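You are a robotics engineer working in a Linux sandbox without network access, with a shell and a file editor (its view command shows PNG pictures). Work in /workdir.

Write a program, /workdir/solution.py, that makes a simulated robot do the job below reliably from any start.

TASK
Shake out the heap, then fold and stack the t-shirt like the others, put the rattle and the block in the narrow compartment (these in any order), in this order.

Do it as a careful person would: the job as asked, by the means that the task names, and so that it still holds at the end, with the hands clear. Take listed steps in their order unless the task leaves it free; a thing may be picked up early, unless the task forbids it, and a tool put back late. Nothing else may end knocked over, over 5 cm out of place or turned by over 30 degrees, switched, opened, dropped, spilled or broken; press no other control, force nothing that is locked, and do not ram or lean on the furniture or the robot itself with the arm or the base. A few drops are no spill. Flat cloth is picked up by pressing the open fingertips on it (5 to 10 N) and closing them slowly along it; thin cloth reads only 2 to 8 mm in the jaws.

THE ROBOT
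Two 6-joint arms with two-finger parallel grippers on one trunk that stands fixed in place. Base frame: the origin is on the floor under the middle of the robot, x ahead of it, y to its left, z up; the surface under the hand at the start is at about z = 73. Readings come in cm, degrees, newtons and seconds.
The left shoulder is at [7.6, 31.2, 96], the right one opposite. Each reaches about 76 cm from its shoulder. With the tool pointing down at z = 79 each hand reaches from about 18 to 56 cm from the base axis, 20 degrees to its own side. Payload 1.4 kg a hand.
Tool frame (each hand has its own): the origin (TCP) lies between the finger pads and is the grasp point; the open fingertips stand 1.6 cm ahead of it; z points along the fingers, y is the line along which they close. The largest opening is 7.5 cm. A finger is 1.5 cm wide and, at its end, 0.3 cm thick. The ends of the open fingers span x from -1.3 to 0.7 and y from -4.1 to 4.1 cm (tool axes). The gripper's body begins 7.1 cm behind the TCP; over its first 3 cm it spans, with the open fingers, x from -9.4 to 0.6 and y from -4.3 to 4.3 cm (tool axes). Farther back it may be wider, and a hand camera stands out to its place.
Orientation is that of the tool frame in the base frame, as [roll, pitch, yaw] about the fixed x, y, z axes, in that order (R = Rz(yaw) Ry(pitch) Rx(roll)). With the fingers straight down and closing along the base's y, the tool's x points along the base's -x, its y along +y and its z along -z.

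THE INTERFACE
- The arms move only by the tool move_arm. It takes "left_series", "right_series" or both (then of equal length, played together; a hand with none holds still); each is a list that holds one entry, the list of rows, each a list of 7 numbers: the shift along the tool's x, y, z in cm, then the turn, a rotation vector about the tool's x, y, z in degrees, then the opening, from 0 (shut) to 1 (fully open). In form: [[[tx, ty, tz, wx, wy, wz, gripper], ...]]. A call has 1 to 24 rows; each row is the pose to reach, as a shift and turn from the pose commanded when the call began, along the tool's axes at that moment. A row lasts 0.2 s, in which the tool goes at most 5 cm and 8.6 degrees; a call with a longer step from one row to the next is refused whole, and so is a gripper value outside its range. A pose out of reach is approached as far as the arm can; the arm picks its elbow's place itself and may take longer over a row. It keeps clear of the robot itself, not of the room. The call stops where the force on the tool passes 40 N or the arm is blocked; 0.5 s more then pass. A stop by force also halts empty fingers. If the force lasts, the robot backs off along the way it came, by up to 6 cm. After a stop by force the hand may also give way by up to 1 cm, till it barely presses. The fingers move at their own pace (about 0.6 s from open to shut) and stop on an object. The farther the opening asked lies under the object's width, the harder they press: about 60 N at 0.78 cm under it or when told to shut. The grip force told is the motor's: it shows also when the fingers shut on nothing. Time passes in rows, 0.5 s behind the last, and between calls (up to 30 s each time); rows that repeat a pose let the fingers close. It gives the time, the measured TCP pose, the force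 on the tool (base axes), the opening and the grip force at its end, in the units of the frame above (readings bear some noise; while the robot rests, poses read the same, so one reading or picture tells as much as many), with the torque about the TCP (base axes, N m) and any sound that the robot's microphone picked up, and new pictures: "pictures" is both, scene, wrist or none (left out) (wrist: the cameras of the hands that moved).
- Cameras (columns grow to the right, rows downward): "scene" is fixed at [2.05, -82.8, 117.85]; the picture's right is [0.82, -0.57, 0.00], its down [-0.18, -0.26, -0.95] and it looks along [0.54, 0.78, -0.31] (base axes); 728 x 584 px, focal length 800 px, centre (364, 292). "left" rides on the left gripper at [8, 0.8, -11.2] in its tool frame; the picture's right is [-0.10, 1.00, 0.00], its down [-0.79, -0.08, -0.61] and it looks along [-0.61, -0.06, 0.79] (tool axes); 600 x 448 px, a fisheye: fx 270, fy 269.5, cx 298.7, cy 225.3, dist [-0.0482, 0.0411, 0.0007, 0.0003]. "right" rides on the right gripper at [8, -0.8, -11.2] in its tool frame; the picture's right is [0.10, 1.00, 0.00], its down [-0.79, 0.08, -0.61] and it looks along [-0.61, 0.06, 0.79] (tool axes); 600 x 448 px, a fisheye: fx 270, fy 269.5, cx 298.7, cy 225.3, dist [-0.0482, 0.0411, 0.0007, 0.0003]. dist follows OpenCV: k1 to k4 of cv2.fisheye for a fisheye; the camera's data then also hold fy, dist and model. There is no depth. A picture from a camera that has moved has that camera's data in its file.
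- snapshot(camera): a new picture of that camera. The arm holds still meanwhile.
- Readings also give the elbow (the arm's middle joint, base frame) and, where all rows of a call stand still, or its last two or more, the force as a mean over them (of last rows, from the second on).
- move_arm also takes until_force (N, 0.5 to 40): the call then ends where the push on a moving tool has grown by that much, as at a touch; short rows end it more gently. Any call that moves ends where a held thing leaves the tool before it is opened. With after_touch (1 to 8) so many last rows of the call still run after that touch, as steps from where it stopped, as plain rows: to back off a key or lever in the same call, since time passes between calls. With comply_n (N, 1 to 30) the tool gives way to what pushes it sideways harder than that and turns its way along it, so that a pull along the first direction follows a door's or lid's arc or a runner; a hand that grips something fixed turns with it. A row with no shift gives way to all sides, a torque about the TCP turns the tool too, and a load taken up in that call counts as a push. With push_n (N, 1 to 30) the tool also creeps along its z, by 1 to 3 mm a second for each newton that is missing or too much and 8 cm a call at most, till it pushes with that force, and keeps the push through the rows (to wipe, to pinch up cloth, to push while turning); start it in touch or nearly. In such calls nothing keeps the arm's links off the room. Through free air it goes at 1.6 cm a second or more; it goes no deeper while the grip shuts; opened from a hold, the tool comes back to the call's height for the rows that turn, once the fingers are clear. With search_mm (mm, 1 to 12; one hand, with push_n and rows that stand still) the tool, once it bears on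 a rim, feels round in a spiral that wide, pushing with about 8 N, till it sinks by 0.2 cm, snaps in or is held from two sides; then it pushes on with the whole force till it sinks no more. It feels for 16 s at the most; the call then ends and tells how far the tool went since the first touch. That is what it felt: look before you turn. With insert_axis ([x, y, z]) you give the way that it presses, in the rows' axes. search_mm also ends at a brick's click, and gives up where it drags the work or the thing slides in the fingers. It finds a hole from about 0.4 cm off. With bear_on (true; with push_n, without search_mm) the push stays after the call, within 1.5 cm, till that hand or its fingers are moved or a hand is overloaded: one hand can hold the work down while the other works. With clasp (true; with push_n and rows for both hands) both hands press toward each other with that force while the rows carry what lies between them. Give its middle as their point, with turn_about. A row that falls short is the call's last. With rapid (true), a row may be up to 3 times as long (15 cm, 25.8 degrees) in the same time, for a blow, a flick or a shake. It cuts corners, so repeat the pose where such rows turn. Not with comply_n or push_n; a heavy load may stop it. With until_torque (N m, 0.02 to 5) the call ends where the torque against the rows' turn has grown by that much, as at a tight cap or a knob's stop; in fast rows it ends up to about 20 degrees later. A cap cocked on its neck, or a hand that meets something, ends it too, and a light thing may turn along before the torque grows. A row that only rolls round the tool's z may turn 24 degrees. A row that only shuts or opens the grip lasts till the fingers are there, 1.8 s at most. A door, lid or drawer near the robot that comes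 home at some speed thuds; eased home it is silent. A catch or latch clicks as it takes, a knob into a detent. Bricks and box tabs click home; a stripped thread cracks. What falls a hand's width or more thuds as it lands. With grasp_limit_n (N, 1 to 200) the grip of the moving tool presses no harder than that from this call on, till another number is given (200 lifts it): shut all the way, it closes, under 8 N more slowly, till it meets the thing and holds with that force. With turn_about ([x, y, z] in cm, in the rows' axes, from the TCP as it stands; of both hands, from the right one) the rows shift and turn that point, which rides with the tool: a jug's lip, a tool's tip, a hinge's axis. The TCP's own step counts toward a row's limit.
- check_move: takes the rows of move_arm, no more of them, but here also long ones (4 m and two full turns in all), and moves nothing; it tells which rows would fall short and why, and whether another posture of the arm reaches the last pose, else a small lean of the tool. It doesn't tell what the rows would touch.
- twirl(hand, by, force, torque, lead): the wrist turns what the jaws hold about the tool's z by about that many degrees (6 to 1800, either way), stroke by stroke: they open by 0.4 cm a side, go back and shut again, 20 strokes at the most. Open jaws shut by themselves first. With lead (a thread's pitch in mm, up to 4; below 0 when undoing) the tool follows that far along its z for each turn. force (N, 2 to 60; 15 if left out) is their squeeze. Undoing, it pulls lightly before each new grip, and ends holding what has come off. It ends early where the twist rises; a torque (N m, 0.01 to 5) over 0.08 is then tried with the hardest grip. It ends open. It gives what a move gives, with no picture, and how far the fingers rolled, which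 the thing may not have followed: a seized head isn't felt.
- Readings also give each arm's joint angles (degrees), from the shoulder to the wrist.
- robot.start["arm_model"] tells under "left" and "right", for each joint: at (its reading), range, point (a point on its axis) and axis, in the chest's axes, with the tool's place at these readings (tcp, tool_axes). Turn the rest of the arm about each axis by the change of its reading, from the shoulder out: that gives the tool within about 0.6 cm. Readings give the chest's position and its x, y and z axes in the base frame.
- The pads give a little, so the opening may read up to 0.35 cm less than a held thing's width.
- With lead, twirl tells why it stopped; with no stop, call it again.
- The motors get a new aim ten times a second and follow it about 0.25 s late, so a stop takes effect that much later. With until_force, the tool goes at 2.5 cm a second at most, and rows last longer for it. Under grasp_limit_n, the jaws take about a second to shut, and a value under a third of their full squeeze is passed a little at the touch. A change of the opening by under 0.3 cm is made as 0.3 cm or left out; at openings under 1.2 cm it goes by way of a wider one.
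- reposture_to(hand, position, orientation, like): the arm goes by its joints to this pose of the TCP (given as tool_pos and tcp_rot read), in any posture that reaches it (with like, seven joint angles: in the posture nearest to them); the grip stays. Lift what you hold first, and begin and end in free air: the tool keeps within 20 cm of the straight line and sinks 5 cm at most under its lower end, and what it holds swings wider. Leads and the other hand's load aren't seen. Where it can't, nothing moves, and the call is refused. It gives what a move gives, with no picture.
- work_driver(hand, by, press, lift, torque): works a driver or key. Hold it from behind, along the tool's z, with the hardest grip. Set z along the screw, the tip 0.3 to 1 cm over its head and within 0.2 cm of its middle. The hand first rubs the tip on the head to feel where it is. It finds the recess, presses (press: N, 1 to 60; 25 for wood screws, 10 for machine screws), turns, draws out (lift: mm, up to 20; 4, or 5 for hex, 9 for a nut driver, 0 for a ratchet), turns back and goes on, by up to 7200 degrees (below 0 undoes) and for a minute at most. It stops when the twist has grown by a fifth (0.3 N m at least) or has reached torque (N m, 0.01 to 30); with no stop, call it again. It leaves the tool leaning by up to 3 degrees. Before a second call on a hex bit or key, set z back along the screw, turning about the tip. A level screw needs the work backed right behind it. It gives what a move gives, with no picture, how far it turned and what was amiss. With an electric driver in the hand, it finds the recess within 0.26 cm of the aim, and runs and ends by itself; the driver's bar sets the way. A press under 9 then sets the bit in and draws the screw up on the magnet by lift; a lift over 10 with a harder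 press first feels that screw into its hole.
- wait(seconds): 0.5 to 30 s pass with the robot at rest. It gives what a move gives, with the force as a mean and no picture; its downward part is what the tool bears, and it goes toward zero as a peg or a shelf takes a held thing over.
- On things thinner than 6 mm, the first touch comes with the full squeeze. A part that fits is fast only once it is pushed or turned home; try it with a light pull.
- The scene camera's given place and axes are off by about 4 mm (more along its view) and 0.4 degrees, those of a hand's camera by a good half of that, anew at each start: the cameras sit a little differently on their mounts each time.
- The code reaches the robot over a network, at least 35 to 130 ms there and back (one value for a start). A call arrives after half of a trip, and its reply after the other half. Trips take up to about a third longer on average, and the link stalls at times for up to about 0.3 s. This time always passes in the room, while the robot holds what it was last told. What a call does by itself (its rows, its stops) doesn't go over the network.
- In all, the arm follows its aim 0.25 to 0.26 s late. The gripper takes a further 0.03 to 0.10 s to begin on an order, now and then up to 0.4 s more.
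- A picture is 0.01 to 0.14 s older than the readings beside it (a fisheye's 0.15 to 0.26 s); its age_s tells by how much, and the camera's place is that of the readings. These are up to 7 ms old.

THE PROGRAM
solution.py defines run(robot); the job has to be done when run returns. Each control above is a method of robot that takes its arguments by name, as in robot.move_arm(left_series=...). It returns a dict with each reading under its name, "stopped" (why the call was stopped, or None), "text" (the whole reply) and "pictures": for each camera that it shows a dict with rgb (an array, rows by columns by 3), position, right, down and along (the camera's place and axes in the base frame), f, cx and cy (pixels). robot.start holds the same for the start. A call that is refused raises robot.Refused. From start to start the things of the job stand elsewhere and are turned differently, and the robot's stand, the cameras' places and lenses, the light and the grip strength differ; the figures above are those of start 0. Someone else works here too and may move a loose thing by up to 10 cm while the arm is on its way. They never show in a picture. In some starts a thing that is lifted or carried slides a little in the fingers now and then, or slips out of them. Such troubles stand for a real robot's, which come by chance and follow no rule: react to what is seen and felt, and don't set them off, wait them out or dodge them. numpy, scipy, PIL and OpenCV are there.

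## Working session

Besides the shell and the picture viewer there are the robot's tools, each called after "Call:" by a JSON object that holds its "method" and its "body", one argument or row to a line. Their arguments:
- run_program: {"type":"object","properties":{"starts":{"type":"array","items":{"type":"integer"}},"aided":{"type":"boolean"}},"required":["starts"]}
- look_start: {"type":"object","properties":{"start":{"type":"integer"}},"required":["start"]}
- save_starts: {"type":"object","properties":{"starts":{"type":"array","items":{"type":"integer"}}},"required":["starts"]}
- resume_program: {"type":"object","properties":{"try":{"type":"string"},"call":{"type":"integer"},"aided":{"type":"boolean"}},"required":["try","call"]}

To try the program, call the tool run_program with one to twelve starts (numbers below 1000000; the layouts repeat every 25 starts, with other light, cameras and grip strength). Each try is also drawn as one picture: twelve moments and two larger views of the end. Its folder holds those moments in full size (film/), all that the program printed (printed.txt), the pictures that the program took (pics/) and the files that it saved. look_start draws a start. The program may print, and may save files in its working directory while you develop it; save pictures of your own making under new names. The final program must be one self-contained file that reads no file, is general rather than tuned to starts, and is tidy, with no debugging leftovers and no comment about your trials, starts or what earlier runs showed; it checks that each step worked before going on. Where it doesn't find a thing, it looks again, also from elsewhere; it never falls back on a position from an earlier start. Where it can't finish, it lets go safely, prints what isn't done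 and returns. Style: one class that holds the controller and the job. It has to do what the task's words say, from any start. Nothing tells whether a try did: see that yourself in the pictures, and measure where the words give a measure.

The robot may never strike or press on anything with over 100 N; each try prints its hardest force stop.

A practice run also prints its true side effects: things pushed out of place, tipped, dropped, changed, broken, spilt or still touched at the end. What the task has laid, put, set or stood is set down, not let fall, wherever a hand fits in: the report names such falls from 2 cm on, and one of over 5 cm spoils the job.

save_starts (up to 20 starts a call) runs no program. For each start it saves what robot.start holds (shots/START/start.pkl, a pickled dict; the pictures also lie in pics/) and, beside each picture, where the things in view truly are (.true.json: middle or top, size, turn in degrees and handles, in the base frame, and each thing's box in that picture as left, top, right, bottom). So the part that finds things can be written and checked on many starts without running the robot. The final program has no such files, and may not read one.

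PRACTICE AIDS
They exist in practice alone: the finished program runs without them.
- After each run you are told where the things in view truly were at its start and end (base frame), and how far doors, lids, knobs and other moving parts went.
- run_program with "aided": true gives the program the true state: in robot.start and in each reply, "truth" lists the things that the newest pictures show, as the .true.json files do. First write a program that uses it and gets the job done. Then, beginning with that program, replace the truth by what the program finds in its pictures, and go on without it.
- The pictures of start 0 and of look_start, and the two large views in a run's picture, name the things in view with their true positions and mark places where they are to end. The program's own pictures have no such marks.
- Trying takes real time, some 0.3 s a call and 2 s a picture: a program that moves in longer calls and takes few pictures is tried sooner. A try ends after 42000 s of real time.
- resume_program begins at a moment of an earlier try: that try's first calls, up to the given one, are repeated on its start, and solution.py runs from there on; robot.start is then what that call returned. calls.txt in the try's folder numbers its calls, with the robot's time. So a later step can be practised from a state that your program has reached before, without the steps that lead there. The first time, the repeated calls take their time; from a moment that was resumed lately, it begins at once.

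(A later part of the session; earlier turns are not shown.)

```bash
cd /workdir/dev; cat base.py; cat lib.py; cat e13.py
```

```text
import time, pickle, os, builtins, traceback
def print(*a, **k):
    if os.environ.get("DRY"): return builtins.print(*a, **k)
    with open("dbg.txt", "a") as f: builtins.print(*a, file=f, **k)
START = int(os.environ.get("DRY") or (os.getcwd().split("start") + ["0"])[1].split("_")[0].split("/")[0])
import cv2
import numpy as np
from scipy.spatial.transform import Rotation as Rot
np.set_printoptions(suppress=True, precision=1, linewidth=200, legacy="1.25")

HANDS = ("left", "right")
SIDE = {"left": 1.0, "right": -1.0}
OTHER = {"left": "right", "right": "left"}
DOWN = np.diag([-1.0, 1.0, -1.0])
Z = np.array([0, 0, 1.0])
TABLE = 73.0
def rz(a): return Rot.from_euler("z", a, degrees=True).as_matrix()
def ry(a): return Rot.from_euler("y", a, degrees=True).as_matrix()
def rx(a): return Rot.from_euler("x", a, degrees=True).as_matrix()
def about(axis, a): return Rot.from_rotvec(unit(axis) * a, degrees=True).as_matrix()
def tool(yaw=0.0, lean=0.0, spin=0.0): return rz(yaw) @ ry(-lean) @ rz(spin) @ DOWN
def ang(v): return np.degrees(np.arctan2(v[1], v[0]))
def unit(v): return np.array(v) / np.linalg.norm(v)
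def flat(v): return np.array([v[0], v[1], 0.0])
def at(v, z): return np.array([v[0], v[1], z], float)
def way(a): return rz(a)[:, 0]
def wrap(a): return (a + 180) % 360 - 180

Q_LO = np.array([-145.0, -85, 5, -85, -84, -115]); Q_HI = np.array([145.0, 115, 170, 85, 84, 115])
WRIST = np.array([-4.4, 0, -16.63])
def root(h): return np.array([6.0, 30.0 * SIDE[h], 96.0])
def heading(h, p): return ang(np.asarray(p) - root(h))
def fk(h, q):
    A = rz(q[0]); p = root(h) + A @ [2.0, 0, 0]
    A = A @ ry(q[1]); p = p + A @ [0, 0, 26.4]
    A = A @ ry(q[2] - 90); p = p + A @ [24.5, 0, 6.0]
    A = A @ ry(q[3] - 90); p = p + A @ [0, 0, -7.4]
    R = A @ rx(q[4]) @ rz(q[5]) @ DOWN
    return p - R @ WRIST, R
def ik(h, p, R):
    """Vectorised over R (n,3,3): joint angles and whether they are allowed."""
    w = p + R @ WRIST - root(h)
    yaw = np.arctan2(w[:, 1], w[:, 0]); c, s = np.cos(yaw)[:, None], np.sin(yaw)[:, None]
    M = R @ DOWN; out, side, up = c * M[:, 0] + s * M[:, 1], c * M[:, 1] - s * M[:, 0], M[:, 2]
    pitch = np.arctan2(out[:, 2], up[:, 2]); roll = np.arcsin(np.clip(-side[:, 2], -1, 1)); spin = np.arctan2(side[:, 0], side[:, 1])
    r = np.hypot(w[:, 0], w[:, 1]) - 2 + 7.4 * np.sin(pitch); z = w[:, 2] + 7.4 * np.cos(pitch)
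    a, b = 26.4, np.hypot(24.5, 6.0)
    c = (r * r + z * z - a * a - b * b) / (2 * a * b); bend = np.arccos(np.clip(c, -1, 1))
    q2 = np.arctan2(r, z) - np.arctan2(b * np.sin(bend), a + b * np.cos(bend)); q3 = bend + np.arctan2(6.0, 24.5)
    q = np.degrees(np.stack([yaw, q2, q3, pitch - q2 - q3 + np.pi, roll, spin], 1)); q[:, 3] = wrap(q[:, 3])
    return q, (np.abs(c) < 0.975) & np.all((q >= Q_LO) & (q <= Q_HI), 1) & (np.hypot(w[:, 0], w[:, 1]) > 11)
BALLS = np.array([[-8.4, 2.5, -7.3, 1.3], [-8.4, -2.5, -7.3, 1.3], [-4.4, 3.2, -9, 2.2], [-4.4, -3.2, -9, 2.2], [-4.4, 0, -12.5, 3.2], [-4.4, 0, -17, 3.5], [8.5, 0, -11.8, 1.5]])
def balls(h, p, R, q):
    yaw, q2, pitch = np.radians(q[:, 0]), np.radians(q[:, 1]), np.radians(q[:, 1] + q[:, 2] + q[:, 3] - 180)
    out = np.stack([np.cos(yaw), np.sin(yaw), 0 * yaw], 1); sp, cp = np.sin(pitch)[:, None], np.cos(pitch)[:, None]
    wrist = p + R @ WRIST; joint = wrist + 7.4 * (sp * out + cp * Z); motor = wrist + 5.3 * (cp * out - sp * Z)
    elbow = root(h) + out * (2 + 26.4 * np.sin(q2)[:, None]) + 26.4 * np.cos(q2)[:, None] * Z
    C = np.concatenate([(np.atleast_2d(p)[:, :, None] + R @ BALLS[:, :3].T).transpose(0, 2, 1), np.stack([motor, joint, (2 * joint + elbow) / 3, (joint + 2 * elbow) / 3, elbow], 1)], 1)
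    return C, np.r_[BALLS[:, 3], 3.7, 4.5, 5, 5, 5]
TRIES = np.array([[s, r, -l] for l in range(-30, 121, 5) for r in range(-45, 46, 15) for s in range(-90, 91, 10)], float)
TRIES = Rot.from_euler("zxy", TRIES, degrees=True).as_matrix()

class Base:
    def __init__(self, robot):
        self.robot = robot
        self.now = robot.start
        self.cmd = {h: self.pose(h) for h in HANDS}
        self.grip = {h: self.now[h + "_grip_width"] / 7.5 if self.now[h + "_grip_force"] < 5 else 0.0 for h in HANDS}
        self.grip = {h: min(1.0, g) for h, g in self.grip.items()}
        self.log = []; self.t0 = time.time()
        self.wall = (np.array([1.0, 0, 0]), 200.0)
        self.boxes = []
        self.rec("start", self.now)

    def rec(self, tag, r):
        self.log.append(dict(tag=tag, r=r, cmd=dict(self.cmd), t=time.time() - self.t0))
        print(len(self.log) - 1, tag, "wall %.1f" % (time.time() - self.t0), "clock", r.get("clock"), "stop", r.get("stopped"))

    def save(self): pickle.dump(self.log, open("log.pkl", "wb"))

    def pose(self, h):
        return (np.array(self.now[h + "_tool_pos"], float), Rot.from_euler("xyz", self.now[h + "_tcp_rot"], degrees=True).as_matrix())

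    def room(self, h, p, R):
        q, ok = ik(h, p, R); C, r = balls(h, p, R, q)
        beam = np.linalg.norm(np.maximum(np.abs(C - [4, 0, 83]) - [12, 43, 3], 0), axis=2)
        gap = np.minimum(np.minimum(self.wall[1] - 1.5 - C @ self.wall[0], beam - 2), C[..., 2] - TABLE - .5) - r
        for c, A, half in self.boxes: gap = np.minimum(gap, np.linalg.norm(np.maximum(np.abs((C - c) @ A) - half, 0), axis=2) - r)
        return q, np.where(ok, gap.min(1), -99)

    def play(self, paths, tag="move", **kw):
        fine = {h: [] for h in paths}; last = {h: self.cmd[h] for h in paths}
        for row in zip(*paths.values()):
            turns = {h: Rot.from_matrix(R @ last[h][1].T).as_rotvec() for h, (p, R, g) in zip(paths, row)}
            m = 1 if kw.get("rapid") else 1 + int(max(max(np.linalg.norm(p - last[h][0]) / 4.95, np.linalg.norm(turns[h]) / .149) for h, (p, R, g) in zip(paths, row)))
            for h, (p, R, g) in zip(paths, row):
                fine[h] += [(last[h][0] + (p - last[h][0]) * t, Rot.from_rotvec(turns[h] * t).as_matrix() @ last[h][1], g) for t in np.arange(1, m + 1) / m]; last[h] = (p, R)
        paths = fine; n = len(next(iter(paths.values())))
        pics = kw.pop("pictures", None)
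        for a in range(0, n, 24):
            args = dict(kw)
            for h, path in paths.items():
                p0, R0 = self.cmd[h]
                args[h + "_series"] = [[[*map(float, R0.T @ (p - p0)), *map(float, Rot.from_matrix(R0.T @ R).as_rotvec(degrees=True)), float(g)] for p, R, g in path[a:a + 24]]]
            if pics and a + 24 >= n: args["pictures"] = pics
            self.now = self.robot.move_arm(**args)
            for h, path in paths.items():
                p, R, g = path[a:a + 24][-1]
                self.cmd[h] = (p, R); self.grip[h] = g
                if self.now["stopped"] or any("out of reach" in k for k in self.now): self.cmd[h] = self.pose(h)
            known = ("_tool_pos", "_tcp_rot", "force", "torque", "_grip_width", "joint angles", "_elbow", "chest", "joints allow", "stopped", "text", "clock", "truth", "pictures", "stops so far")
            self.rec(tag, self.now)
            for k, v in self.now.items():
                if not any(x in k for x in known): print("   !!", k, v)
            for h in paths:
                p, R = self.pose(h)
                print("   ", h, p, "err", p - self.cmd[h][0], Rot.from_matrix(R @ self.cmd[h][1].T).as_rotvec(degrees=True), "F", self.now[h + "_force"], "w", self.now[h + "_grip_width"], self.now[h + "_grip_force"], ik(h, p, R[None])[0][0].round())
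            if self.now["stopped"] or self.short(): break
        return self.now

    def short(self): return any("out of reach" in k for k in self.now)

    def joints(self, h):
        p, R = self.cmd[h]
        return np.clip(ik(h, p, R[None])[0][0], Q_LO, Q_HI)

    def postures(self, h, way):
        """Joint angles along (position, wanted orientation) points: near what is wanted, smooth and clear of the room."""
        last, total, trail = self.joints(h)[None], np.zeros(1), []
        for i, (p, R) in enumerate(way):
            A = rz(heading(h, p)); Rs = A @ TRIES @ (A.T @ R)
            q, gap = self.room(h, p, Rs)
            off = 3 - np.einsum("nij,ij->n", Rs, R)
            cost = off + np.minimum(gap, 0) ** 2 * 100
            if i == len(way) - 1: cost += 20 * off + 20 * (off > 1e-6)
            best = np.argsort(cost)[:250]
            if gap[best[0]] < -.5: print("   IK/room", h, p, gap[best[0]])
            q = q[best]; moves = total[None] + 4 * (np.radians(q[:, None] - last[None]) ** 2).sum(2)
            trail.append((q, moves.argmin(1))); last, total = q, moves.min(1) + cost[best]
        k, out = total.argmin(), []
        for q, before in reversed(trail): out.append(q[k]); k = before[k]
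        return out[::-1]

    def drive(self, Q, grip=None, step=4.5, hold=0, turn=8.0, **kw):
        paths = {h: [] for h in Q}; Q = {h: [self.joints(h)] + list(Q[h]) for h in Q}
        G = {h: self.grip[h] if grip is None else grip[h] if isinstance(grip, dict) else grip for h in Q}
        m = len(next(iter(Q.values())))
        ts = np.linspace(0, m - 1, (m - 1) * 12 + 1)
        def poses(h, ts): return [fk(h, [np.interp(t, range(m), c) for c in np.array(Q[h]).T]) for t in ts]
        need = 1e-6
        for h in Q:
            P = poses(h, ts); P[0] = self.cmd[h]
            need = np.maximum(need, [max(np.linalg.norm(a[0] - b[0]) / step, np.degrees(Rot.from_matrix(a[1] @ b[1].T).magnitude()) / turn) for a, b in zip(P, P[1:])])
        s = np.r_[0, np.cumsum(need)]; ts = np.interp(np.linspace(0, s[-1], int(np.ceil(s[-1])) + 1)[1:], s, ts)
        for h in Q:
            paths[h] = [(p, R, G[h]) for p, R in poses(h, ts)]; paths[h] += paths[h][-1:] * hold
        self.play(paths, **kw)
        if self.short() and turn > 3:
            k = sum(np.abs(np.array(Q[h]) - self.joints(h)).sum(1) for h in Q).argmin()
            return self.drive({h: Q[h][min(k + 1, m - 1):] for h in Q}, grip, step * .6, hold, turn * .6, **kw)
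        return self.now

    def trace(self, ways, tag="trace", **kw):
        """ways: list of {hand: (p, R wanted)}; straight lines between."""
        dense = {h: [] for h in ways[0]}; last = {h: self.cmd[h] for h in dense}
        for way in ways:
            n = max(int(np.ceil(max(np.linalg.norm(way[h][0] - last[h][0]) / 7, np.degrees(Rot.from_matrix(way[h][1] @ last[h][1].T).magnitude()) / 25, .1))) for h in way)
            for h, (p, R) in way.items():
                p0, R0 = last[h]; w = Rot.from_matrix(R @ R0.T).as_rotvec()
                dense[h] += [(p0 + (p - p0) * t, Rot.from_rotvec(w * t).as_matrix() @ R0) for t in np.arange(1, n + 1) / n]; last[h] = (np.array(p), R)
        return self.drive({h: self.postures(h, dense[h]) for h in dense}, tag=tag, **kw)

    def swing(self, goals, tag="swing", **kw):
        return self.drive({h: self.postures(h, [goals[h]]) for h in goals}, tag=tag, **kw)

    def shift(self, D, step=4.0, hold=0, grip=None, tag="shift", **kw):
        n = max(1, *[int(np.ceil(np.linalg.norm(d) / step)) for d in D.values()])
        return self.play({h: [(self.cmd[h][0] + d * min(k / n, 1), self.cmd[h][1], self.grip[h] if grip is None else grip) for k in range(1, n + hold + 1)] for h, d in D.items()}, tag=tag, **kw)

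    def jaws(self, hands, g, **kw): return self.shift({h: 0 * Z for h in hands}, grip=g, tag="jaws", **kw)

    def snap(self, cam, tag="snap"):
        r = self.robot.snapshot(camera=cam); self.rec(tag, r); return r

    def thing(self, name, key=lambda t: 0):
        for e in reversed(self.log):
            T = [t for t in (e["r"].get("truth") or []) if name in t["name"]]
            if T: return max(T, key=key)
    def shirt(self): return self.thing("green")
    def show(self):
        s = self.shirt(); print("    shirt", s["own_corners"], "neck", s["neck"], "open", s["lies_open"], "top", s["top_z"], s["corners"])

    def stance(self, h, p, across, lean=10, slack=25, low=-30, high=42, sides=(90, -90)):
        """Orientation with level jaws closing along the azimuth `across` that reaches p."""
        G = np.array([(across + s + d, l, abs(d)) for s in sides for d in range(-slack, slack + 1, 5) for l in range(low, high + 1, 2)], float)
        Rs = Rot.from_euler("yz", np.c_[-G[:, 1], G[:, 0]], degrees=True).as_matrix() @ DOWN
        p = at(p, TABLE + .2) - Rs @ [-0.3, 0, 1.6]
        (q, a), (_, b) = self.room(h, p, Rs), self.room(h, p + 6 * Z, Rs)
        gap = np.where(ik(h, p - 2 * Z, Rs)[1], np.minimum(a, b), -99)
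        cost = np.abs(G[:, 1] - lean) + 3 * G[:, 2] + .1 * np.abs(q[:, 5]) - 100 * np.minimum(gap, 0)
        k = cost.argmin()
        if gap[k] < 0: print("   IK/room stance", h, p[k], gap[k])
        return Rs[k]

    def pinch(self, P, R, G, pictures=None, force=8.0, up=6):
        """P: where the fingertips meet the table."""
        T = {h: at(P[h], TABLE + .2) - R[h] @ [-0.3, 0, 1.6] for h in P}
        self.swing({h: (T[h] + up * Z, R[h]) if h in P else self.park(h) for h in HANDS}, grip=G, tag="above")
        deep = {h: min(2.2, force / 12 * (np.linalg.norm(flat(T[h] - root(h))) / 33) ** 1.6) for h in P}
        R = {h: self.cmd[h][1] for h in P}
        self.play({h: [(T[h] + z * Z, R[h], self.grip[h]) for z in (up / 2, 1.5, .8, .4, 0, -.4, -deep[h] * .7, -deep[h])] for h in P}, pictures=pictures, tag="down")
        self.jaws(P, 0, pictures=pictures)

    def shake(self, hands, d, n=2):
        self.play({h: [(self.cmd[h][0] + d * k, self.cmd[h][1], 0) for k in [1, -1] * n + [0]] for h in hands}, rapid=True, tag="shake")

    def pair(self, c, z, w, phi, R):
        return {h: (at(c, z) + rz(phi) @ [0, SIDE[h] * w / 2, 0], R[h]) for h in HANDS}

    def park(self, h): return root(h) + rz(SIDE[h] * 25) @ [22, 0, 8], tool(SIDE[h] * 25, 20)

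    def gap(self): return np.linalg.norm(self.pose("left")[0] - self.pose("right")[0])

    def eye(self, h, eye, target):
        for dz in range(0, -24, -2):
            e = eye + dz * Z; d = np.array(target) - e
            R = tool(ang(d), np.degrees(np.arctan2(np.hypot(d[0], d[1]), -d[2]))) @ ry(8); p = e - R @ [8, 0, -11.2]
            if self.room(h, p, R[None])[1][0] > 0: break
        return p, R

    def view(self, c, hands=HANDS, pictures="wrist", y=27, x=26):
        self.swing({h: self.eye(h, np.array([x, SIDE[h] * y + c[1], 118.0]), at(c, TABLE)) for h in hands}, grip=1.0, hold=1, pictures=pictures, tag="view"); self.show()

    def viewpoint(self, h, points):
        """A pose from which the hand's camera has all the points in free view, as steeply and closely as it can."""
        points = np.array(points, float); c = (points.max(0) + points.min(0)) / 2
        back = unit(flat(root(h) - c)); eye_t = np.array([8, .8 * SIDE[h], -11.2])
        axes = np.array([[-.1 * SIDE[h], 1, 0], [-.79, -.08 * SIDE[h], -.61], [-.61, -.06 * SIDE[h], .79]])
        G = np.array([(d, z, a, r) for d in range(-16, 41, 8) for z in range(20, 57, 4) for a in (-24, -12, 0, 12, 24) for r in range(-120, 121, 15)], float)
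        eyes = c + G[:, :1] * back + G[:, 1:2] * Z
        Rs = rz(ang(-back)) @ Rot.from_euler("xzy", np.c_[G[:, 2], G[:, 3], -np.degrees(np.arctan2(G[:, 0], G[:, 1]))], degrees=True).as_matrix() @ DOWN @ ry(16)
        ps = eyes - Rs @ eye_t
        q, gap = self.room(h, ps, Rs)
        v = (points[None] - eyes[:, None]) @ Rs @ axes.T
        off = np.hypot(v[..., 0], v[..., 1]); k = 270 * np.arctan2(off, v[..., 2]) / off
        x, y = np.abs(k * v[..., 0]), k * v[..., 1]
        spare = np.minimum(np.minimum(y + 220, 285 - np.hypot(x, y)), np.minimum(10 + .7 * x, 70) - y).min(1)
        cost = np.maximum(18 - spare, 0) + 30 * np.abs(G[:, 0]) / G[:, 1] + .3 * G[:, 1] + .1 * np.abs(G[:, 2]) + .04 * np.abs(q - self.joints(h)).max(1) + 1e3 * (gap < 1)
        k = cost.argmin(); print("    viewpoint", h, G[k], "spare", spare[k].round(), "cost", cost[k].round())
        return ps[k], Rs[k]

    def survey(self, h, points, pictures="wrist"):
        self.swing({h: self.viewpoint(h, points), OTHER[h]: self.park(OTHER[h])}, grip={h: 0.0, OTHER[h]: self.grip[OTHER[h]]}, hold=1, pictures=pictures, tag="view"); self.show()

def run(robot):
    b = Base(robot)
    try: job(b)
    except Exception: print(traceback.format_exc()); builtins.print("EXC", traceback.format_exc()[-200:])
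    finally: b.save()

DRY = os.environ.get("DRY")
def box(o, a, w, y0, y1, z=73): return [at(o + a * y + np.cross(a, Z) * x, z) for x in (-w, w) for y in (y0, y1)]
def tip(R): return R @ [-0.3, 0, 1.6]
def extreme(P, d, band=.5):
    t = P @ unit(d); c = P[t > t.max() - band].mean(0)
    return c + unit(d) * (t.max() - c @ unit(d))
def fake(o, a, half):
    e = np.cross(a, Z); half = np.array(half, float); X = [o + e * x + a * y for x, y in np.r_[half, half[::-1] * [-1, 1]]]
    m = np.zeros(GRID.shape[:2], np.uint8); cv2.fillPoly(m, [((np.array(X)[:, :2] - ORIGIN) * PX)[:, ::-1].astype(np.int32)], 1)
    return dict(cloth=m, seen=m >= 0)
def survey(b, h, o, a, w, y0, y1, half, z=73.5):
    b.survey(h, box(o, a, w, y0, y1))
    return fake(o, a, half) if DRY else see(b.now, h, z)

def pinch(b, P, R, G, ref, z=73.5, force=8.0, up=6, pictures=None):
    T = {h: at(P[h], TABLE + .2) - tip(R[h]) for h in P}
    b.swing({h: (T[h] + up * Z, R[h]) if h in P else b.park(h) for h in HANDS if h in P or np.linalg.norm(b.cmd[h][0] - b.park(h)[0]) > 2}, grip=G, hold=1, pictures="wrist", tag="above")
    D = {}
    for h in P:
        d, wrong = (0 * Z, 0) if DRY else slip(ref, see(b.now, h, z), P[h]); print("    slip", h, d, round(wrong, 1))
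        D[h] = d; T[h] = T[h] + d
    deep = {h: min(2.2, force / 12 * (np.linalg.norm(flat(T[h] - root(h))) / 33) ** 1.6) for h in P}
    R = {h: b.cmd[h][1] for h in P}
    b.play({h: [(T[h] + z * Z - D[h] * (z > 2) * .4, R[h], b.grip[h]) for z in (up * .6, 1.5, .8, .4, 0, -.4, -deep[h] * .7, -deep[h])] for h in P}, pictures=pictures, tag="down")
    b.jaws(P, 0, pictures=pictures)
    if min(b.now[h + "_grip_width"] for h in P) < .08: raise Exception("missed")
    return D

def open_by_cuffs(b, y0, x0, upper=0):
    s = b.shirt(); c = flat(s["centre"]); a = ang(np.array(s["neck"]) - c) + 23
    s3 = c + rz(a) @ [-7.2 + 2.4 * upper, 6.8 + 2.8 * upper, 75]; s2 = c + rz(a) @ [4.0, -9.3, 75]
    b.pinch(dict(left=s3, right=s2), dict(left=b.stance("left", s3, a + 130, 0), right=tool(a + 85, 30)), dict(left=.45, right=.6), force=5, up=7)
    R = dict(left=tool(10, 10), right=tool(60, 10)); H = dict(left=tool(-20, 65, 30), right=tool(5, 65, 55))
    P = lambda x, z, w, R=R: b.pair([x0 + x, y0], z, w, 0, R)
    b.trace([P(0, 95, 26), P(0, 110, 38, H), P(0, 110, 45.5 + upper, H)]); w = b.gap()
    b.shake(HANDS, way(0) * 4)
    b.trace([P(22.5, 102, w), P(18, 92, w), P(4, 78.5, w), P(-5, 75.4, w)], step=3.5)
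    b.jaws(HANDS, .5)
    b.trace([P(-5, 78, w + 3), P(-5, 86, w + 4)])

def arc(b, moves, height, tilt, back=(2.5, 1), turn=0, opening=.3):
    """moves: hand -> where the fingertips go."""
    start = {h: (at(b.cmd[h][0] + tip(b.cmd[h][1]), 73.5), b.cmd[h][1]) for h in moves}; ways = []
    u = unit(flat(sum(moves[h] - start[h][0] for h in moves)))
    for t in np.linspace(0, np.pi, 9)[1:]:
        ways.append({})
        for h, (p0, R) in start.items():
            Rt = about(np.cross(Z, u), tilt * t / np.pi) @ rz(turn * t / np.pi) @ R
            ways[-1][h] = (p0 + (moves[h] - p0) * (1 - np.cos(t)) / 2 + (height[h] if isinstance(height, dict) else height) * np.sin(t) * Z - tip(Rt), Rt)
    b.trace(ways, step=2.8, pictures="wrist")
    b.jaws(moves, opening)
    b.trace([{h: (b.cmd[h][0] + u * x + z * Z, b.cmd[h][1]) for h in moves} for x, z in (back, (back[0] + 2, 4), (back[0] + 2, 9))], step=3); b.show()

def fold(b, h, V, m, t, c, height, tilt, g=.5, z1=75.0, sweep=2.5, z=73.5, turn=0):
    """m: the cloth point under the inner fingertip; it travels to t. c: inward normal of the edge."""
    p0 = at(m - c * g * 3.75, 75)
    D = pinch(b, {h: p0}, {h: b.stance(h, p0, ang(c), slack=30)}, g, V, z)
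    arc(b, {h: at(t + D[h], z1)}, height, tilt, (sweep, 1), turn)

FLAT = [(14.6, 0), (14.7, 22.7), (20, 22.8), (22, 30.3), (4.8, 38.5)]
def frame(X, o, a, upto=19):
    for _ in range(2):
        e = np.cross(a, Z); x, y = (X - o) @ e, (X - o) @ a; y0 = np.percentile(y[np.abs(x) < 8], .7)
        ys = y0 + np.arange(3.0, upto); mid = [(x[np.abs(y - v) < .5].max() + x[np.abs(y - v) < .5].min()) / 2 for v in ys]
        k, c = np.polyfit(ys - y0, mid, 1); o, a = o + a * y0 + e * c, unit(a + e * k)
    return o, a, np.cross(a, Z)


def clear(b):
    B = [balls(h, b.cmd[h][0], b.cmd[h][1][None], b.joints(h)[None]) for h in HANDS]
    return (np.linalg.norm(B[0][0][0][:, None] - B[1][0][0][None], axis=2) - B[0][1][:, None] - B[1][1][None]).min()
def look(b, post, o, a, half, z=73.5):
    b.swing({h: post if h == "right" else b.park(h) for h in HANDS if h == "right" or np.linalg.norm(b.cmd[h][0] - b.park(h)[0]) > 2}, grip=0.0, hold=1, pictures="wrist", tag="view"); b.show()
    V = fake(o, a, half) if DRY else see(b.now, "right", z)
    return V, points(V["cloth"])
def stances(b, P, across, slack, lean=20):
    C = {}
    for h in P:
        G = np.array([(across[h] + s + d, l, abs(d)) for s in (90, -90) for d in range(-slack[h], slack[h] + 1, 10) for l in range(-30, 43, 6)], float)
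        Rs = Rot.from_euler("yz", np.c_[-G[:, 1], G[:, 0]], degrees=True).as_matrix() @ DOWN
        p = at(P[h], TABLE + .2) - Rs @ [-0.3, 0, 1.6]
        (q, low), (_, high) = b.room(h, p, Rs), b.room(h, p + 6 * Z, Rs)
        gap = np.where(ik(h, p - 2 * Z, Rs)[1], np.minimum(low, high), -99)
        C[h] = (.5 * np.abs(G[:, 1] - lean) + 60 * (G[:, 2] / slack[h]) ** 2 + .1 * np.abs(q[:, 5]) - 100 * np.minimum(gap, 0), Rs, *balls(h, p, Rs, q))
    (c1, R1, B1, r), (c2, R2, B2, _) = C["left"], C["right"]
    gap = (np.linalg.norm(B1[:, None, :, None] - B2[None, :, None], axis=4) - r[:, None] - r).min((2, 3))
    cost = c1[:, None] + c2 + 30 * np.maximum(4 - gap, 0); i, j = np.unravel_index(cost.argmin(), cost.shape)
    if cost[i, j] > 200: print("   IK/room stances", cost[i, j])
    return dict(left=R1[i], right=R2[j])

def covered(V, p):
    i, j = np.round((p[:2] - ORIGIN) * PX).astype(int)
    return V["cloth"][i - 5:i + 6, j - 5:j + 6].mean()

def brush(b, o, a, e, strokes, anchor=True, g=0.0, z=.7):
    R = dict(left=tool(-80, 42), right=tool(80, 42) if g == 0 else tool(20, 30))
    T = lambda h, x, y, z: {h: (at(o + a * y + e * x, 73.2 + z) - tip(R[h]), R[h])}
    ax = 2.8 if g == 0 else 7
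    if anchor:
        b.swing({**T("left", ax, 5, 5), **T("right", -2.8, 10, 6)}, grip=dict(left=0.0, right=g)); print("    clear", clear(b))
        b.play(dict(left=[(b.cmd["left"][0] + (v - 5) * Z, b.cmd["left"][1], 0) for v in (3, 1.5, .8, .4, 0, -.4, -1.2, -2.2)]))
    else: b.swing(T("right", -2.8, 10, 6), grip=g)
    for path in strokes:
        (x, y) = path[0]
        b.trace([T("right", x, y, 5), T("right", x, y, z + .8)], step=3.5); print("    clear", clear(b))
        b.trace([T("right", x, y, z) for x, y in path] + [T("right", *path[-1], 6)], step=2.5)
    if anchor: b.shift(dict(left=8 * Z))


def slide(b, c, f, d):
    p = c + f * 9.5 + np.cross(Z, f) * 12.1; R = tool(ang(f), 8); G = lambda p, z: dict(right=(at(p, z) - tip(R), R))
    b.swing({**G(p, 82), "left": b.park("left")}, grip=.36)
    b.trace([G(p, 77), G(p, 74.2)], step=1.5); b.jaws(["right"], 0, pictures="wrist"); b.boxes = []
    b.trace([G(p + d, 74.2)], step=2); b.jaws(["right"], .3); b.trace([G(p + d, 82)])
    b.boxes = [(at(c + d + 5 * f, 73), rz(ang(f)), np.array([17.5, 12.7, 5.5]))]

def job(b):
    k = START // 25; kind = (1, 2, 1, 2, 1, 2, 1, 2, 1, 2, 3, 3)[k]
    pile = b.thing("compartment"); f = way(pile["yaw"] + 90); c = flat(pile["top"]) - 17.8 * f
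    b.boxes = [(at(c + 5 * f, 73), rz(ang(f)), np.array([17.5, 12.7, 5.5]))]
    y0, x0 = -6, 45; b.wall = (way(0), 77)
    open_by_cuffs(b, y0, x0, 1)
    o, a = flat([x0 + 21, y0]), way(180)
    post = b.viewpoint("right", box(o, a, 20, 0, 39))
    view = lambda half, z=73.5: look(b, post, o, a, half, z)
    V, X = view([(14.5, 0), (14.5, 14), (22, 17), (22, 24)]); o, a, e = frame(X, o, a, 10)
    brush(b, o, a, e, [[(-2.8, 10), (-5, 39)], [(-2, 15), (23, 35)]], z=1.05)
    V, X = view(FLAT); o, a, e = frame(X, o, a); print("frame", o, ang(a), ((X - o) @ a).max())
    for h in ("right", "left"):
        s = SIDE[h]; n = unit(s * e * .97 - a * .26); S = X[np.abs((X - o) @ a - 27) < 2]
        m = extreme(S, n, 2) - n * 2.6; x, y = s * (m - o) @ e, (m - o) @ a; print("    sleeve", x, y)
        fold(b, h, V, m, o + e * s * (19.3 - x) + a * (y - .7), -n, .7 * (x - 8), 50, z1=75.2 + .6 * (h == "left"))
    STRIP = [(10.5, 0), (9, 36.5), (4.8, 38.5)]; V, X = view(STRIP, 74)
    for n in range(2 if DRY else 4):
        x, y = (X - o) @ e, (X - o) @ a; y = y - y.min()
        out = {h: np.percentile(SIDE[h] * x[y < 6], 99.5) for h in HANDS}; h = max(out, key=out.get); s = SIDE[h]; print("    hem", out)
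        if out[h] < 9.2: break
        g = .7; yy = (3, 6)[k // 2 % 2]; edge = extreme(X[np.abs(y - yy) < .7], s * e); x1 = s * (edge - o) @ e; m = edge - s * e * 3.2
        fold(b, h, V, m, o + a * ((m - o) @ a - .5) + e * s * (4, 5, 6)[k // 4], -s * e, 3.5, 45, g=g, z1=74.6, sweep=1.5, z=74)
        V, X = view(STRIP, 74)
    y = (X - o) @ a; n = X[y > y.max() - 8].mean(0); m = X[y < y.min() + 8].mean(0); a = unit(n - m); e = np.cross(a, Z)
    m, n = m + a * ((X - m) @ a).min(), n + a * ((X - n) @ a).max(); o = m; x, y = (X - n) @ e, (X - n) @ a
    d = flat([-7, 11]); side = np.cross(Z, f); far = dict(left=tool(-60, 60), right=tool(50, 30))
    if kind == 3: slide(b, c, f, d)
    w = np.ptp(x[np.abs(y + 5) < .5]) / 2 - 2
    P = {h: n + e * SIDE[h] * w + a * (y[np.abs(x - SIDE[h] * w) < .5].max() - 1.4) for h in HANDS}
    R = stances(b, P, dict(left=ang(a), right=ang(a)), dict(left=30, right=30), 36)
    D = pinch(b, P, R, .65, V, 74, pictures="wrist")
    def both(p, side, w, z, R): return {h: (at(p + side * SIDE[h] * w, z) - tip(R[h]), R[h]) for h in HANDS}
    def spread(): return np.linalg.norm(sum(SIDE[h] * (b.pose(h)[0] + tip(b.pose(h)[1])) for h in HANDS)) / 2
    if kind == 3:
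        w = spread(); G = lambda x, z: both(c + d + f * x, side, w, z, far)
        b.trace([both(n - a * 12, e, w, 88, R), both(n - a * 22, e, w, 112, far), G(10, 115), G(8, 108), G(-4, 100), G(-11, 93), G(-7, 92), G(0, 88), G(4, 83), G(5.5, 80)], step=3, pictures="both"); out = f
    else:
        arc(b, {h: at(m + a * 3.3 + e * SIDE[h] * (w + .2) + D[h], 75.3) for h in HANDS}, 14, 0, (4, .5), opening=.4)
        slide(b, c, f, d)
        V, X = view([(9, -1), (8.5, 18)], 74.5); a, e = -a, -e
        y = X @ a; n = X[y > y.max() - 7].mean(0); m = X[y < y.min() + 7].mean(0); a = unit(n - m); e = np.cross(Z, a)
        m, n = m + a * ((X - m) @ a).min(), n + a * ((X - n) @ a).max(); L = np.linalg.norm(n - m); print("    bundle", L, np.ptp(X @ e))
        if kind == 1:
            w = np.ptp((X @ e)[np.abs((X - m) @ a - 3) < .5]) / 2 - 2.3
            P = {h: m + e * SIDE[h] * w + a * 1.2 for h in HANDS}; g = .9; r = L - 4.6
            R = stances(b, P, dict(left=ang(a), right=ang(a)), dict(left=30, right=30), 30)
        else:
            P = {h: extreme(X, a + e * SIDE[h], 1.5) - unit(a + e * SIDE[h]) * 1.9 for h in HANDS}; g = 1.0; r = L - 5.5
            R = stances(b, P, {h: ang(a + e * SIDE[h]) for h in HANDS}, dict(left=30, right=30), 30)
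        pinch(b, P, R, g, V, 74.5, up=8, pictures="wrist"); w = spread() - (0 if kind == 1 else 1.2); p = (P["left"] + P["right"]) / 2; s = 1 if kind == 1 else -1
        G = lambda x, z: both(c + d + f * x, side, w, z, far); print("    spread", w, clear(b))
        b.trace([both(p + a * s * r * (1 - np.cos(t)) * .8, e, w, 73.5 + r * np.sin(t), R) for t in np.radians([25, 55, 90])] + [both(p + a * s * r * .5, e, w, 83 + r, R), G(s * (L / 2 + 2), 82 + r)], step=3, hold=2, pictures="scene"); b.show(); print("    clear", clear(b))
        b.trace([G(s * (L / 2 - r * np.cos(t) + 2 * np.sin(t) ** 2), 79 + r * np.sin(t) * .93) for t in np.radians([85, 70, 50, 30, 15, 0])], step=2.5, pictures="both"); b.show(); out = -s * f; print("    clear", clear(b))
    b.jaws(HANDS, .45)
    b.trace([{h: (b.cmd[h][0] + out * x + z * Z + side * SIDE[h] * x * .5, b.cmd[h][1]) for h in HANDS} for x, z in ((2.5, 1), (5, 3), (5, 10))], step=3)
    c1 = c + d; b.survey("right", box(c1, f, 15, -15, 15, 78), "both")
    slide(b, c1, f, -d); b.survey("right", box(c, f, 15, -15, 15, 78), "both")
```

```bash
cd /workdir/dev; cat data.py dry.py seq.py pick.py vis.py e14.py; ls ../runs | tail -30; du -sh ../runs; df -h /workdir | tail -1
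```

```text
import sys,glob,pickle,json,numpy as np,cv2,os
from cam import *
from lay import truth
def shots(rng=range(28)):
    for s in rng:
        st=pickle.load(open(f'/workdir/shots/{s}/start.pkl','rb'));T=[]
        for c in ('scene','left','right'): T+=json.load(open(f'/workdir/shots/{s}/pics/000_{c}.true.json'))['things']
        yield f's{s}',st,T
def logs(pre,tags=None):
    for run in sorted(glob.glob(f'/workdir/runs/{pre}*')):
        if not os.path.exists(run+'/log.pkl'): continue
        for i,e in enumerate(pickle.load(open(run+'/log.pkl','rb'))):
            if e['r'].get('pictures') and (tags is None or e['tag'] in tags): yield f"{run.split('/')[-1].replace('_start','.')}:{i}",e['r'],e['r'].get('truth') or []
def find(T,n):
    T=[t for t in T if n in t['name']]
    return max(T,key=lambda t:t.get('centre',[0,0,0])[2]) if T else None
"""Kinematic stand-in for the robot: checks rows and reach only."""
import sys, pickle, json, runpy, copy, os
import numpy as np
os.environ['DRY']=os.environ.get('DRY',sys.argv[1])
from base import *
class Fake:
    class Refused(Exception): pass
    def __init__(s, st):
        s.start = st; s.cur = dict(st); s.cur.pop("arm_model", 0); s.t = 0
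        s.p = {h: (np.array(st[h + "_tool_pos"]), Rot.from_euler("xyz", st[h + "_tcp_rot"], degrees=True).as_matrix()) for h in HANDS}
    def move_arm(s, **kw):
        k = 3 if kw.get("rapid") else 1
        for h in HANDS:
            if h + "_series" in kw:
                rows = np.array(kw[h + "_series"][0]); p0, R0 = s.p[h]; assert len(rows) <= 24
                for r in rows:
                    p, R = p0 + R0 @ r[:3], R0 @ Rot.from_rotvec(r[3:6], degrees=True).as_matrix()
                    assert np.linalg.norm(p - s.p[h][0]) <= 5 * k and np.degrees(Rot.from_matrix(R @ s.p[h][1].T).magnitude()) <= 8.6 * k, "step"
                    s.p[h] = (p, R)
                s.cur[h + "_tool_pos"] = list(p); s.cur[h + "_tcp_rot"] = list(Rot.from_matrix(R).as_euler("xyz", degrees=True))
                s.cur[h + "_grip_width"] = max(.4, 7.5 * r[6])
        s.t += .2 * len(rows) + .6; s.cur["clock"] = round(s.t, 1)
        return dict(s.cur)
    def snapshot(s, **k): return dict(s.cur)
    wait = snapshot
if len(sys.argv) > 2:
    import glob
    L = pickle.load(open(glob.glob(f"/workdir/runs/{sys.argv[1]}*")[0] + "/log.pkl", "rb")); st = dict(L[int(sys.argv[2])]["r"])
else:
    st = pickle.load(open(f"/workdir/shots/{int(sys.argv[1])%25}/start.pkl", "rb"))
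    st["truth"] = sum((json.load(open(f"/workdir/shots/{int(sys.argv[1])%25}/pics/000_{c}.true.json"))["things"] for c in ("scene", "left", "right")), [])
    if not any("folded" in t["name"] for t in st["truth"]): st["truth"].append(dict(name="folded", centre=[43, -48, 76], yaw=-90))
os.chdir("/tmp")
runpy.run_path("/workdir/solution.py")["run"](Fake(st))
"""seq.py RUN starts(comma) [first] [count] [half]: one row of rectified views per start"""
import sys,pickle,cv2,numpy as np
from cam import *
first=int(sys.argv[3]) if len(sys.argv)>3 else 0; N=int(sys.argv[4]) if len(sys.argv)>4 else 7; half=float(sys.argv[5]) if len(sys.argv)>5 else 25
S=sys.argv[2].split(','); per=max(1,min(len(S),6//N if N<4 else 8//N)); W=min(400,1920//(N*per)); rows=[]
for s in S:
    col=[]
    for i,e in enumerate(pickle.load(open(f'/workdir/runs/{sys.argv[1]}_start{s}/log.pkl','rb'))):
        Ps=[P for k,P in (e['r'].get('pictures') or {}).items() if k!='scene']
        if e['tag']=='view' and Ps:
            t=[t for t in e['r'].get('truth') or [] if 'green' in t['name']];c=t[0]['centre'] if t else e.get('at',[45,0,73])
            P=min(Ps,key=lambda P:np.linalg.norm(np.array(P['position'][:2])-c[:2])-P['position'][2])
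            im=top(P,z=c[2]+.3,x=(c[0]-half,c[0]+half),y=(c[1]-half,c[1]+half),s=W/2/half)[:W,:W].astype(float);im=np.clip(im*140/max(30,np.median(im)),0,255).astype(np.uint8)
            cv2.putText(im,f'{s}:{i}',(2,14),0,.5,(255,0,0),1);col.append(im)
    col=col[first:][:N]; rows.append(np.hstack(col+[np.zeros((W,W,3),np.uint8)]*(N-len(col))))
while len(rows)%per: rows.append(0*rows[0])
cv2.imwrite('/tmp/v.png',np.vstack([np.hstack(rows[i:i+per]) for i in range(0,len(rows),per)])[...,::-1])
"""pick.py RUN cols start:idx:cam ..."""
import sys,glob,cv2,numpy as np,pickle
cols=int(sys.argv[2]);W=min(728,1920//cols);H=int(W*.77);ims=[];C={}
for a in sys.argv[3:]:
    s,i,c=a.split(':')[:3]
    if s not in C: C={s:pickle.load(open(glob.glob(f'/workdir/runs/{sys.argv[1]}_start{s}')[0]+'/log.pkl','rb'))}
    try: im=C[s][int(i)]['r']['pictures'][dict(l='left',r='right',s='scene')[c]]['rgb']
    except Exception: im=np.zeros((10,10,3),np.uint8)
    if c!='s' and a.count(':')==2: im=im[:310,100:500] if len(im)>10 else im
    im=cv2.resize(im,(W,H),interpolation=cv2.INTER_AREA if im.shape[1]>W else cv2.INTER_CUBIC);cv2.putText(im,a,(4,16),0,.55,(255,0,0),2);ims.append(im)
while len(ims)%cols: ims.append(0*ims[0])
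cv2.imwrite('/tmp/v.png',np.vstack([np.hstack(ims[i:i+cols]) for i in range(0,len(ims),cols)])[...,::-1])

PX = 5.0
ORIGIN = np.array([-20.0, -100.0])
GRID = (np.stack(np.meshgrid(np.arange(600), np.arange(900), indexing="ij"), -1) / PX + ORIGIN).astype(np.float32)
def project(pic, X):
    v = (X - np.float32(pic["position"])) @ np.float32([pic["right"], pic["down"], pic["along"]]).T
    off = np.hypot(v[..., 0], v[..., 1]) + 1e-6; t = np.arctan2(off, v[..., 2]); k = pic["dist"]; t2 = t * t
    d = t * (1 + t2 * (k[0] + t2 * (k[1] + t2 * (k[2] + t2 * k[3])))) / off
    return np.stack([pic["cx"] + pic["f"] * d * v[..., 0], pic["cy"] + pic["fy"] * d * v[..., 1]], -1).astype(np.float32)
def points(mask): return np.c_[GRID[mask > 0], np.zeros(np.count_nonzero(mask))]
def disc(r): return cv2.getStructuringElement(cv2.MORPH_ELLIPSE, (2 * r + 1,) * 2)
def commonest(v, lo, hi):
    n, edges = np.histogram(v, 60, (lo, hi)); k = np.convolve(n, np.hanning(9), "same").argmax()
    return (edges[k] + edges[k + 1]) / 2
def free_view(pic, p, R, width):
    free = np.zeros(pic["rgb"].shape[:2], np.uint8); cv2.circle(free, (299, 225), 292, 1, -1); free[296:, 100:500] = 0
    for s in (1, -1):
        X = [[x, s * (width / 2 + y), z] for xs, ys, z in (((-1.5, .9), (-.3, .7), 1.9), ((-9.6, .8), (-.3, 3), -7.1)) for x in xs for y in ys]
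        cv2.fillConvexPoly(free, cv2.convexHull(project(pic, p + np.array(X) @ R.T).astype(np.int32)), 0)
    return free
def see(now, h, z=73.5, level=None):
    pic = now["pictures"][h]; p = np.array(now[h + "_tool_pos"]); R = Rot.from_euler("xyz", now[h + "_tcp_rot"], degrees=True).as_matrix()
    free = free_view(pic, p, R, now[h + "_grip_width"])
    L = np.log(cv2.GaussianBlur(pic["rgb"].astype(np.float32), (0, 0), 1.0) + 6)
    red, blue = L[..., 0] - L[..., 1], L[..., 2] - L[..., 1]; green = -.62 * red - .38 * blue
    lit = (free > 0) & (L[..., 1] > np.percentile(L[..., 1][free > 0], 90) - .9)
    g0 = commonest(green[lit], -.15, .075) if level is None else commonest(green[lit], level - .07, level + .06)
    grey = lit & (np.abs(green - g0) < .02); r0, b0 = np.median(red[grey]), np.median(blue[grey])
    uv = project(pic, np.dstack([GRID, np.full(GRID.shape[:2], z, np.float32)]))
    lay = lambda a: cv2.remap(a.astype(np.float32), uv, None, cv2.INTER_LINEAR)
    seen = lay(free) > .99
    cloth = seen & (lay(green - g0) > .07) & (lay(red - r0) < -.02) & (lay(blue - b0) < .2)
    cloth = cv2.morphologyEx(cloth.astype(np.uint8), cv2.MORPH_OPEN, disc(1))
    C = cv2.findContours(cloth, cv2.RETR_EXTERNAL, cv2.CHAIN_APPROX_NONE)[0]; cloth[:] = 0
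    if C:
        most = max(map(cv2.contourArea, C))
        cv2.drawContours(cloth, [c for c in C if cv2.contourArea(c) > .15 * most], -1, 1, -1)
    return dict(cloth=cloth, seen=seen, level=g0, rgb=cv2.remap(pic["rgb"], uv, None, cv2.INTER_LINEAR), base=(g0, r0, b0))
def slip(before, after, p, reach=4.0, span=9.0):
    """How far the outline round p lies, in the view `after`, from where the view `before` has it."""
    i, j = np.round((p[:2] - ORIGIN) * PX).astype(int); n, m = int(span * PX), int(reach * PX)
    sign = lambda v, n: np.pad((v["cloth"] * 2.0 - 1) * v["seen"], n)[i:i + 2 * n + 1, j:j + 2 * n + 1].astype(np.float32)
    bell = np.hanning(2 * n + 1); bell = np.outer(bell, bell).astype(np.float32)
    a, b = sign(before, n) * bell, sign(after, n + m)
    wrong = (cv2.matchTemplate(np.abs(b), np.abs(a), cv2.TM_CCORR) - cv2.matchTemplate(b, a, cv2.TM_CCORR)) / 2 / PX ** 2
    d = np.stack(np.meshgrid(*[np.arange(-m, m + 1) / PX] * 2, indexing="ij"), -1)
    k = np.unravel_index((wrong + .1 * (d ** 2).sum(2)).argmin(), wrong.shape)
    return flat(d[k]), wrong[k]

ROT = (4, 6, 8, 9, 10, 13, 15, 19, 20)
OFF = {**{k: 16 for k in (2, 3, 9, 14, 21, 24)}, 7: 21, 11: 21, 1: 31, 4: 31, 10: 31}
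def job(b):
    k = START % 25; b.wall = (way(-45 * (k in ROT)), OFF.get(k, 26) + 48)
    rng = np.random.default_rng(START)
    pile = b.thing("compartment"); f = way(pile["yaw"] + 90); c = flat(pile["top"]) - 17.8 * f
    b.boxes = [(at(c + 5 * f, 73), rz(ang(f)), np.array([17.5, 12.7, 5.5]))]
    M = np.array([at(c, 77), at(pile["top"], 75)] + [b.thing(n)["centre"] for n in ("green", "green", "block", "rattle")])
    high = lambda h, a: (root(h) + rz(a) @ [22, 0, 14], tool(a, 25))
    for l, r in ((10, 35), (-15, -10), (-40, -60)):
        b.swing(dict(left=high("left", l), right=high("right", r)), grip=0.0, hold=1, pictures="both", tag="survey")
    C = {}
    for h in HANDS:
        n = 4000; U = lambda a, b: rng.uniform(a, b, n)
        hd = U(-50, 20) if h == "left" else U(-60, 40); r = U(22, 52)
        p = root(h) + np.c_[r * np.cos(np.radians(hd)), r * np.sin(np.radians(hd)), U(-8, 20)]
        R = (Rot.from_euler("z", hd[:, None], degrees=True) * Rot.from_euler("zxy", np.c_[U(-105, 105), U(-40, 40), -U(-5, 60)], degrees=True)).as_matrix() @ DOWN
        q, gap = b.room(h, p, R)
        axes = np.array([[-.1 * SIDE[h], 1, 0], [-.79, -.08 * SIDE[h], -.61], [-.61, -.06 * SIDE[h], .79]])
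        v = (M[None] - (p + R @ [8, 0, -11.2])[:, None]) @ R @ axes.T
        off = np.hypot(v[..., 0], v[..., 1]); s = 270 * np.arctan2(off, v[..., 2]) / off
        x, y = np.abs(s * v[..., 0]), s * v[..., 1]
        spare = np.minimum(np.minimum(y + 220, 285 - np.hypot(x, y)), np.minimum(10 + .7 * x, 70) - y)
        score = (spare > [40, 40, 70, 70, 20, 30]).sum(1) - 100 * (gap < 3) - 100 * (p @ b.wall[0] > b.wall[1] - 6) + U(0, 1.2)
        C[h] = [(p[i], R[i], balls(h, p[i], R[i][None], q[i][None])) for i in np.argsort(-score)[:150]]
    for i in range(12):
        while True:
            l, r = C["left"][rng.integers(150)], C["right"][rng.integers(150)]
            if (np.linalg.norm(l[2][0][0][:, None] - r[2][0][0][None], axis=2)).min() > 28: break
        b.swing(dict(left=l[:2], right=r[:2]), grip=0.0, hold=2, pictures="wrist", tag="cal")
017_start247
017_start272
017_start297
017_start47
017_start72
017_start97
018_start122
018_start147
018_start172
018_start197
018_start22
018_start222
018_start247
018_start272
018_start297
018_start47
018_start72
018_start97
019_start0
019_start1
019_start10
019_start16
019_start19
019_start24
019_start25
019_start3
019_start4
019_start6
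019_start8
019_start9
4.9G	../runs
/dev/vda        252G  6.5G   75G   8% /
```

View /workdir/start0/pics/000_scene.png

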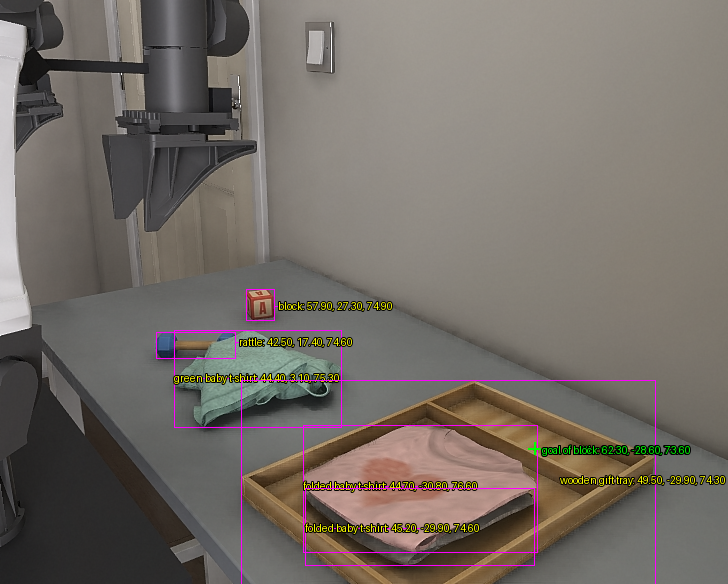

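```bash
cd /workdir/dev; cat lay.py cam.py; python lay.py >/dev/null; cat ../shots/0/pics/000_scene.true.json | head -c 3000
```

```text
import sys,pickle,cv2,json,numpy as np
sys.path.insert(0,'/workdir/dev')
from cam import *
def truth(s):
    T={}
    for c in ('scene','left','right'):
        for t in json.load(open(f'/workdir/shots/{s}/pics/000_{c}.true.json'))['things']: T[t['name']]=t
    return T
if __name__=='__main__':
    ims=[];S=2.6;x=(-20,100);y=(-85,65)
    for s in range(25):
        st=pickle.load(open(f'/workdir/shots/{s}/start.pkl','rb'));T=truth(s)
        a=top(st['pictures']['right'],x=x,y=y,s=S);b=top(st['pictures']['left'],x=x,y=y,s=S)
        im=a.copy();k=int((y[1]-22)*S);im[:,:k]=b[:,:k]
        px=lambda p:(int((y[1]-p[1])*S),int((x[1]-p[0])*S))
        for sy in (30,-30): cv2.circle(im,px((6,sy)),int(62*S),(255,255,0),1);cv2.circle(im,px((6,sy)),3,(255,255,0),-1)
        cv2.putText(im,str(s),(4,20),0,.7,(255,0,0),2);ims.append(im)
        g=[t for n,t in T.items() if 'green' in n][0];c=np.array(g['centre']);v=np.array(g['neck'])-c
        if s==0: print(T)
        print(s,'heap',c[:2],'a %.0f'%(np.degrees(np.arctan2(v[1],v[0]))+23),[(n[:14],t.get('centre',t.get('middle',t.get('top')))[:2],t.get('turn')) for n,t in T.items() if 'green' not in n and 'compart' not in n and 'shirt' not in n])
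    cv2.imwrite('/tmp/v.png',np.vstack([np.hstack(ims[i:i+5]) for i in range(0,25,5)])[...,::-1])
import numpy as np, cv2
def camR(P): return np.array([P['right'],P['down'],P['along']],float).T
def project(P,X,R=None,t=None):
    R=camR(P) if R is None else R; t=P['position'] if t is None else t
    v=(np.asarray(X,float)-t)@R
    if 'dist' in P:
        r=np.hypot(v[...,0],v[...,1])+1e-9; th=np.arctan2(r,v[...,2]); k=P['dist']; t2=th*th
        d=th*(1+t2*(k[0]+t2*(k[1]+t2*(k[2]+t2*k[3]))))/r
        return np.stack([P['cx']+P['f']*d*v[...,0],P['cy']+P['fy']*d*v[...,1]],-1)
    z=np.maximum(v[...,2],1e-3)
    return np.stack([P['cx']+P['f']*v[...,0]/z,P['cy']+P['f']*v[...,1]/z],-1)
def rays(P,uv,R=None):
    R=camR(P) if R is None else R; uv=np.asarray(uv,float)
    x=(uv[...,0]-P['cx'])/P['f']; y=(uv[...,1]-P['cy'])/P.get('fy',P['f'])
    if 'dist' in P:
        d=np.hypot(x,y)+1e-9; th=np.linspace(0,1.7,400);k=P['dist'];t2=th*th
        th=np.interp(d,th*(1+t2*(k[0]+t2*(k[1]+t2*(k[2]+t2*k[3])))),th)
        v=np.stack([x/d*np.sin(th),y/d*np.sin(th),np.cos(th)],-1)
    else:
        v=np.stack([x,y,np.ones_like(x)],-1); v/=np.linalg.norm(v,axis=-1,keepdims=True)
    return v@R.T
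def top(P,z=73.3,x=(10,80),y=(-60,60),s=8,R=None,t=None):
    X,Y=np.meshgrid(np.arange(x[1],x[0],-1/s),np.arange(y[1],y[0],-1/s),indexing='ij')
    uv=project(P,np.stack([X,Y,np.full_like(X,z)],-1),R,t).astype(np.float32)
    return cv2.remap(P['rgb'],uv[...,0],uv[...,1],cv2.INTER_CUBIC)
{"time_s": 0.0, "things": [{"name": "green baby t-shirt", "centre": [44.4, 3.1, 75.3], "corners": [[33.9, -3.5, 74.4], [49.0, -7.3, 75.3], [54.8, 1.3, 73.3], [41.5, 14.9, 73.5]], "top_z": 79.0, "own_corners": [[35.4, 2.1, 73.2], [41.7, -4.5, 74.5], [49.0, -6.2, 74.1], [41.9, 13.6, 73.1]], "lies_open": 0.24, "neck": [54.7, -1.3, 74.5], "box": [174, 330, 341, 427]}, {"name": "rattle", "centre": [42.5, 17.4, 74.6], "size": [11.4, 3.8, 3.3], "yaw": -37.0, "tilt": 0, "foot_top_z": [73.0, 76.3], "box": [156, 332, 235, 358]}, {"name": "narrow compartment", "top": [62.3, -28.6, 73.6], "size": [23.4, 7.7], "yaw": -84.0}, {"name": "block", "centre": [57.9, 27.3, 74.9], "size": [3.8, 3.8, 3.8], "yaw": 166.0, "tilt": 0, "foot_top_z": [73.0, 76.8], "box": [246, 289, 274, 320]}, {"name": "folded baby t-shirt", "centre": [44.7, -30.8, 76.6], "size": [18.0, 19.9, 2.0], "yaw": -83.0, "tilt": 0, "foot_top_z": [75.6, 77.7], "box": [303, 425, 537, 552]}, {"name": "folded baby t-shirt", "centre": [45.2, -29.9, 74.6], "size": [18.0, 19.9, 2.0], "yaw": -86.0, "tilt": 0, "foot_top_z": [73.3, 75.8], "box": [305, 488, 534, 565]}, {"name": "wooden gift tray", "centre": [49.5, -29.9, 74.3], "size": [25.0, 34.5, 2.6], "yaw": -84.0, "tilt": 0, "foot_top_z": [73.0, 75.6], "box": [241, 380, 655, 584]}]}
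```

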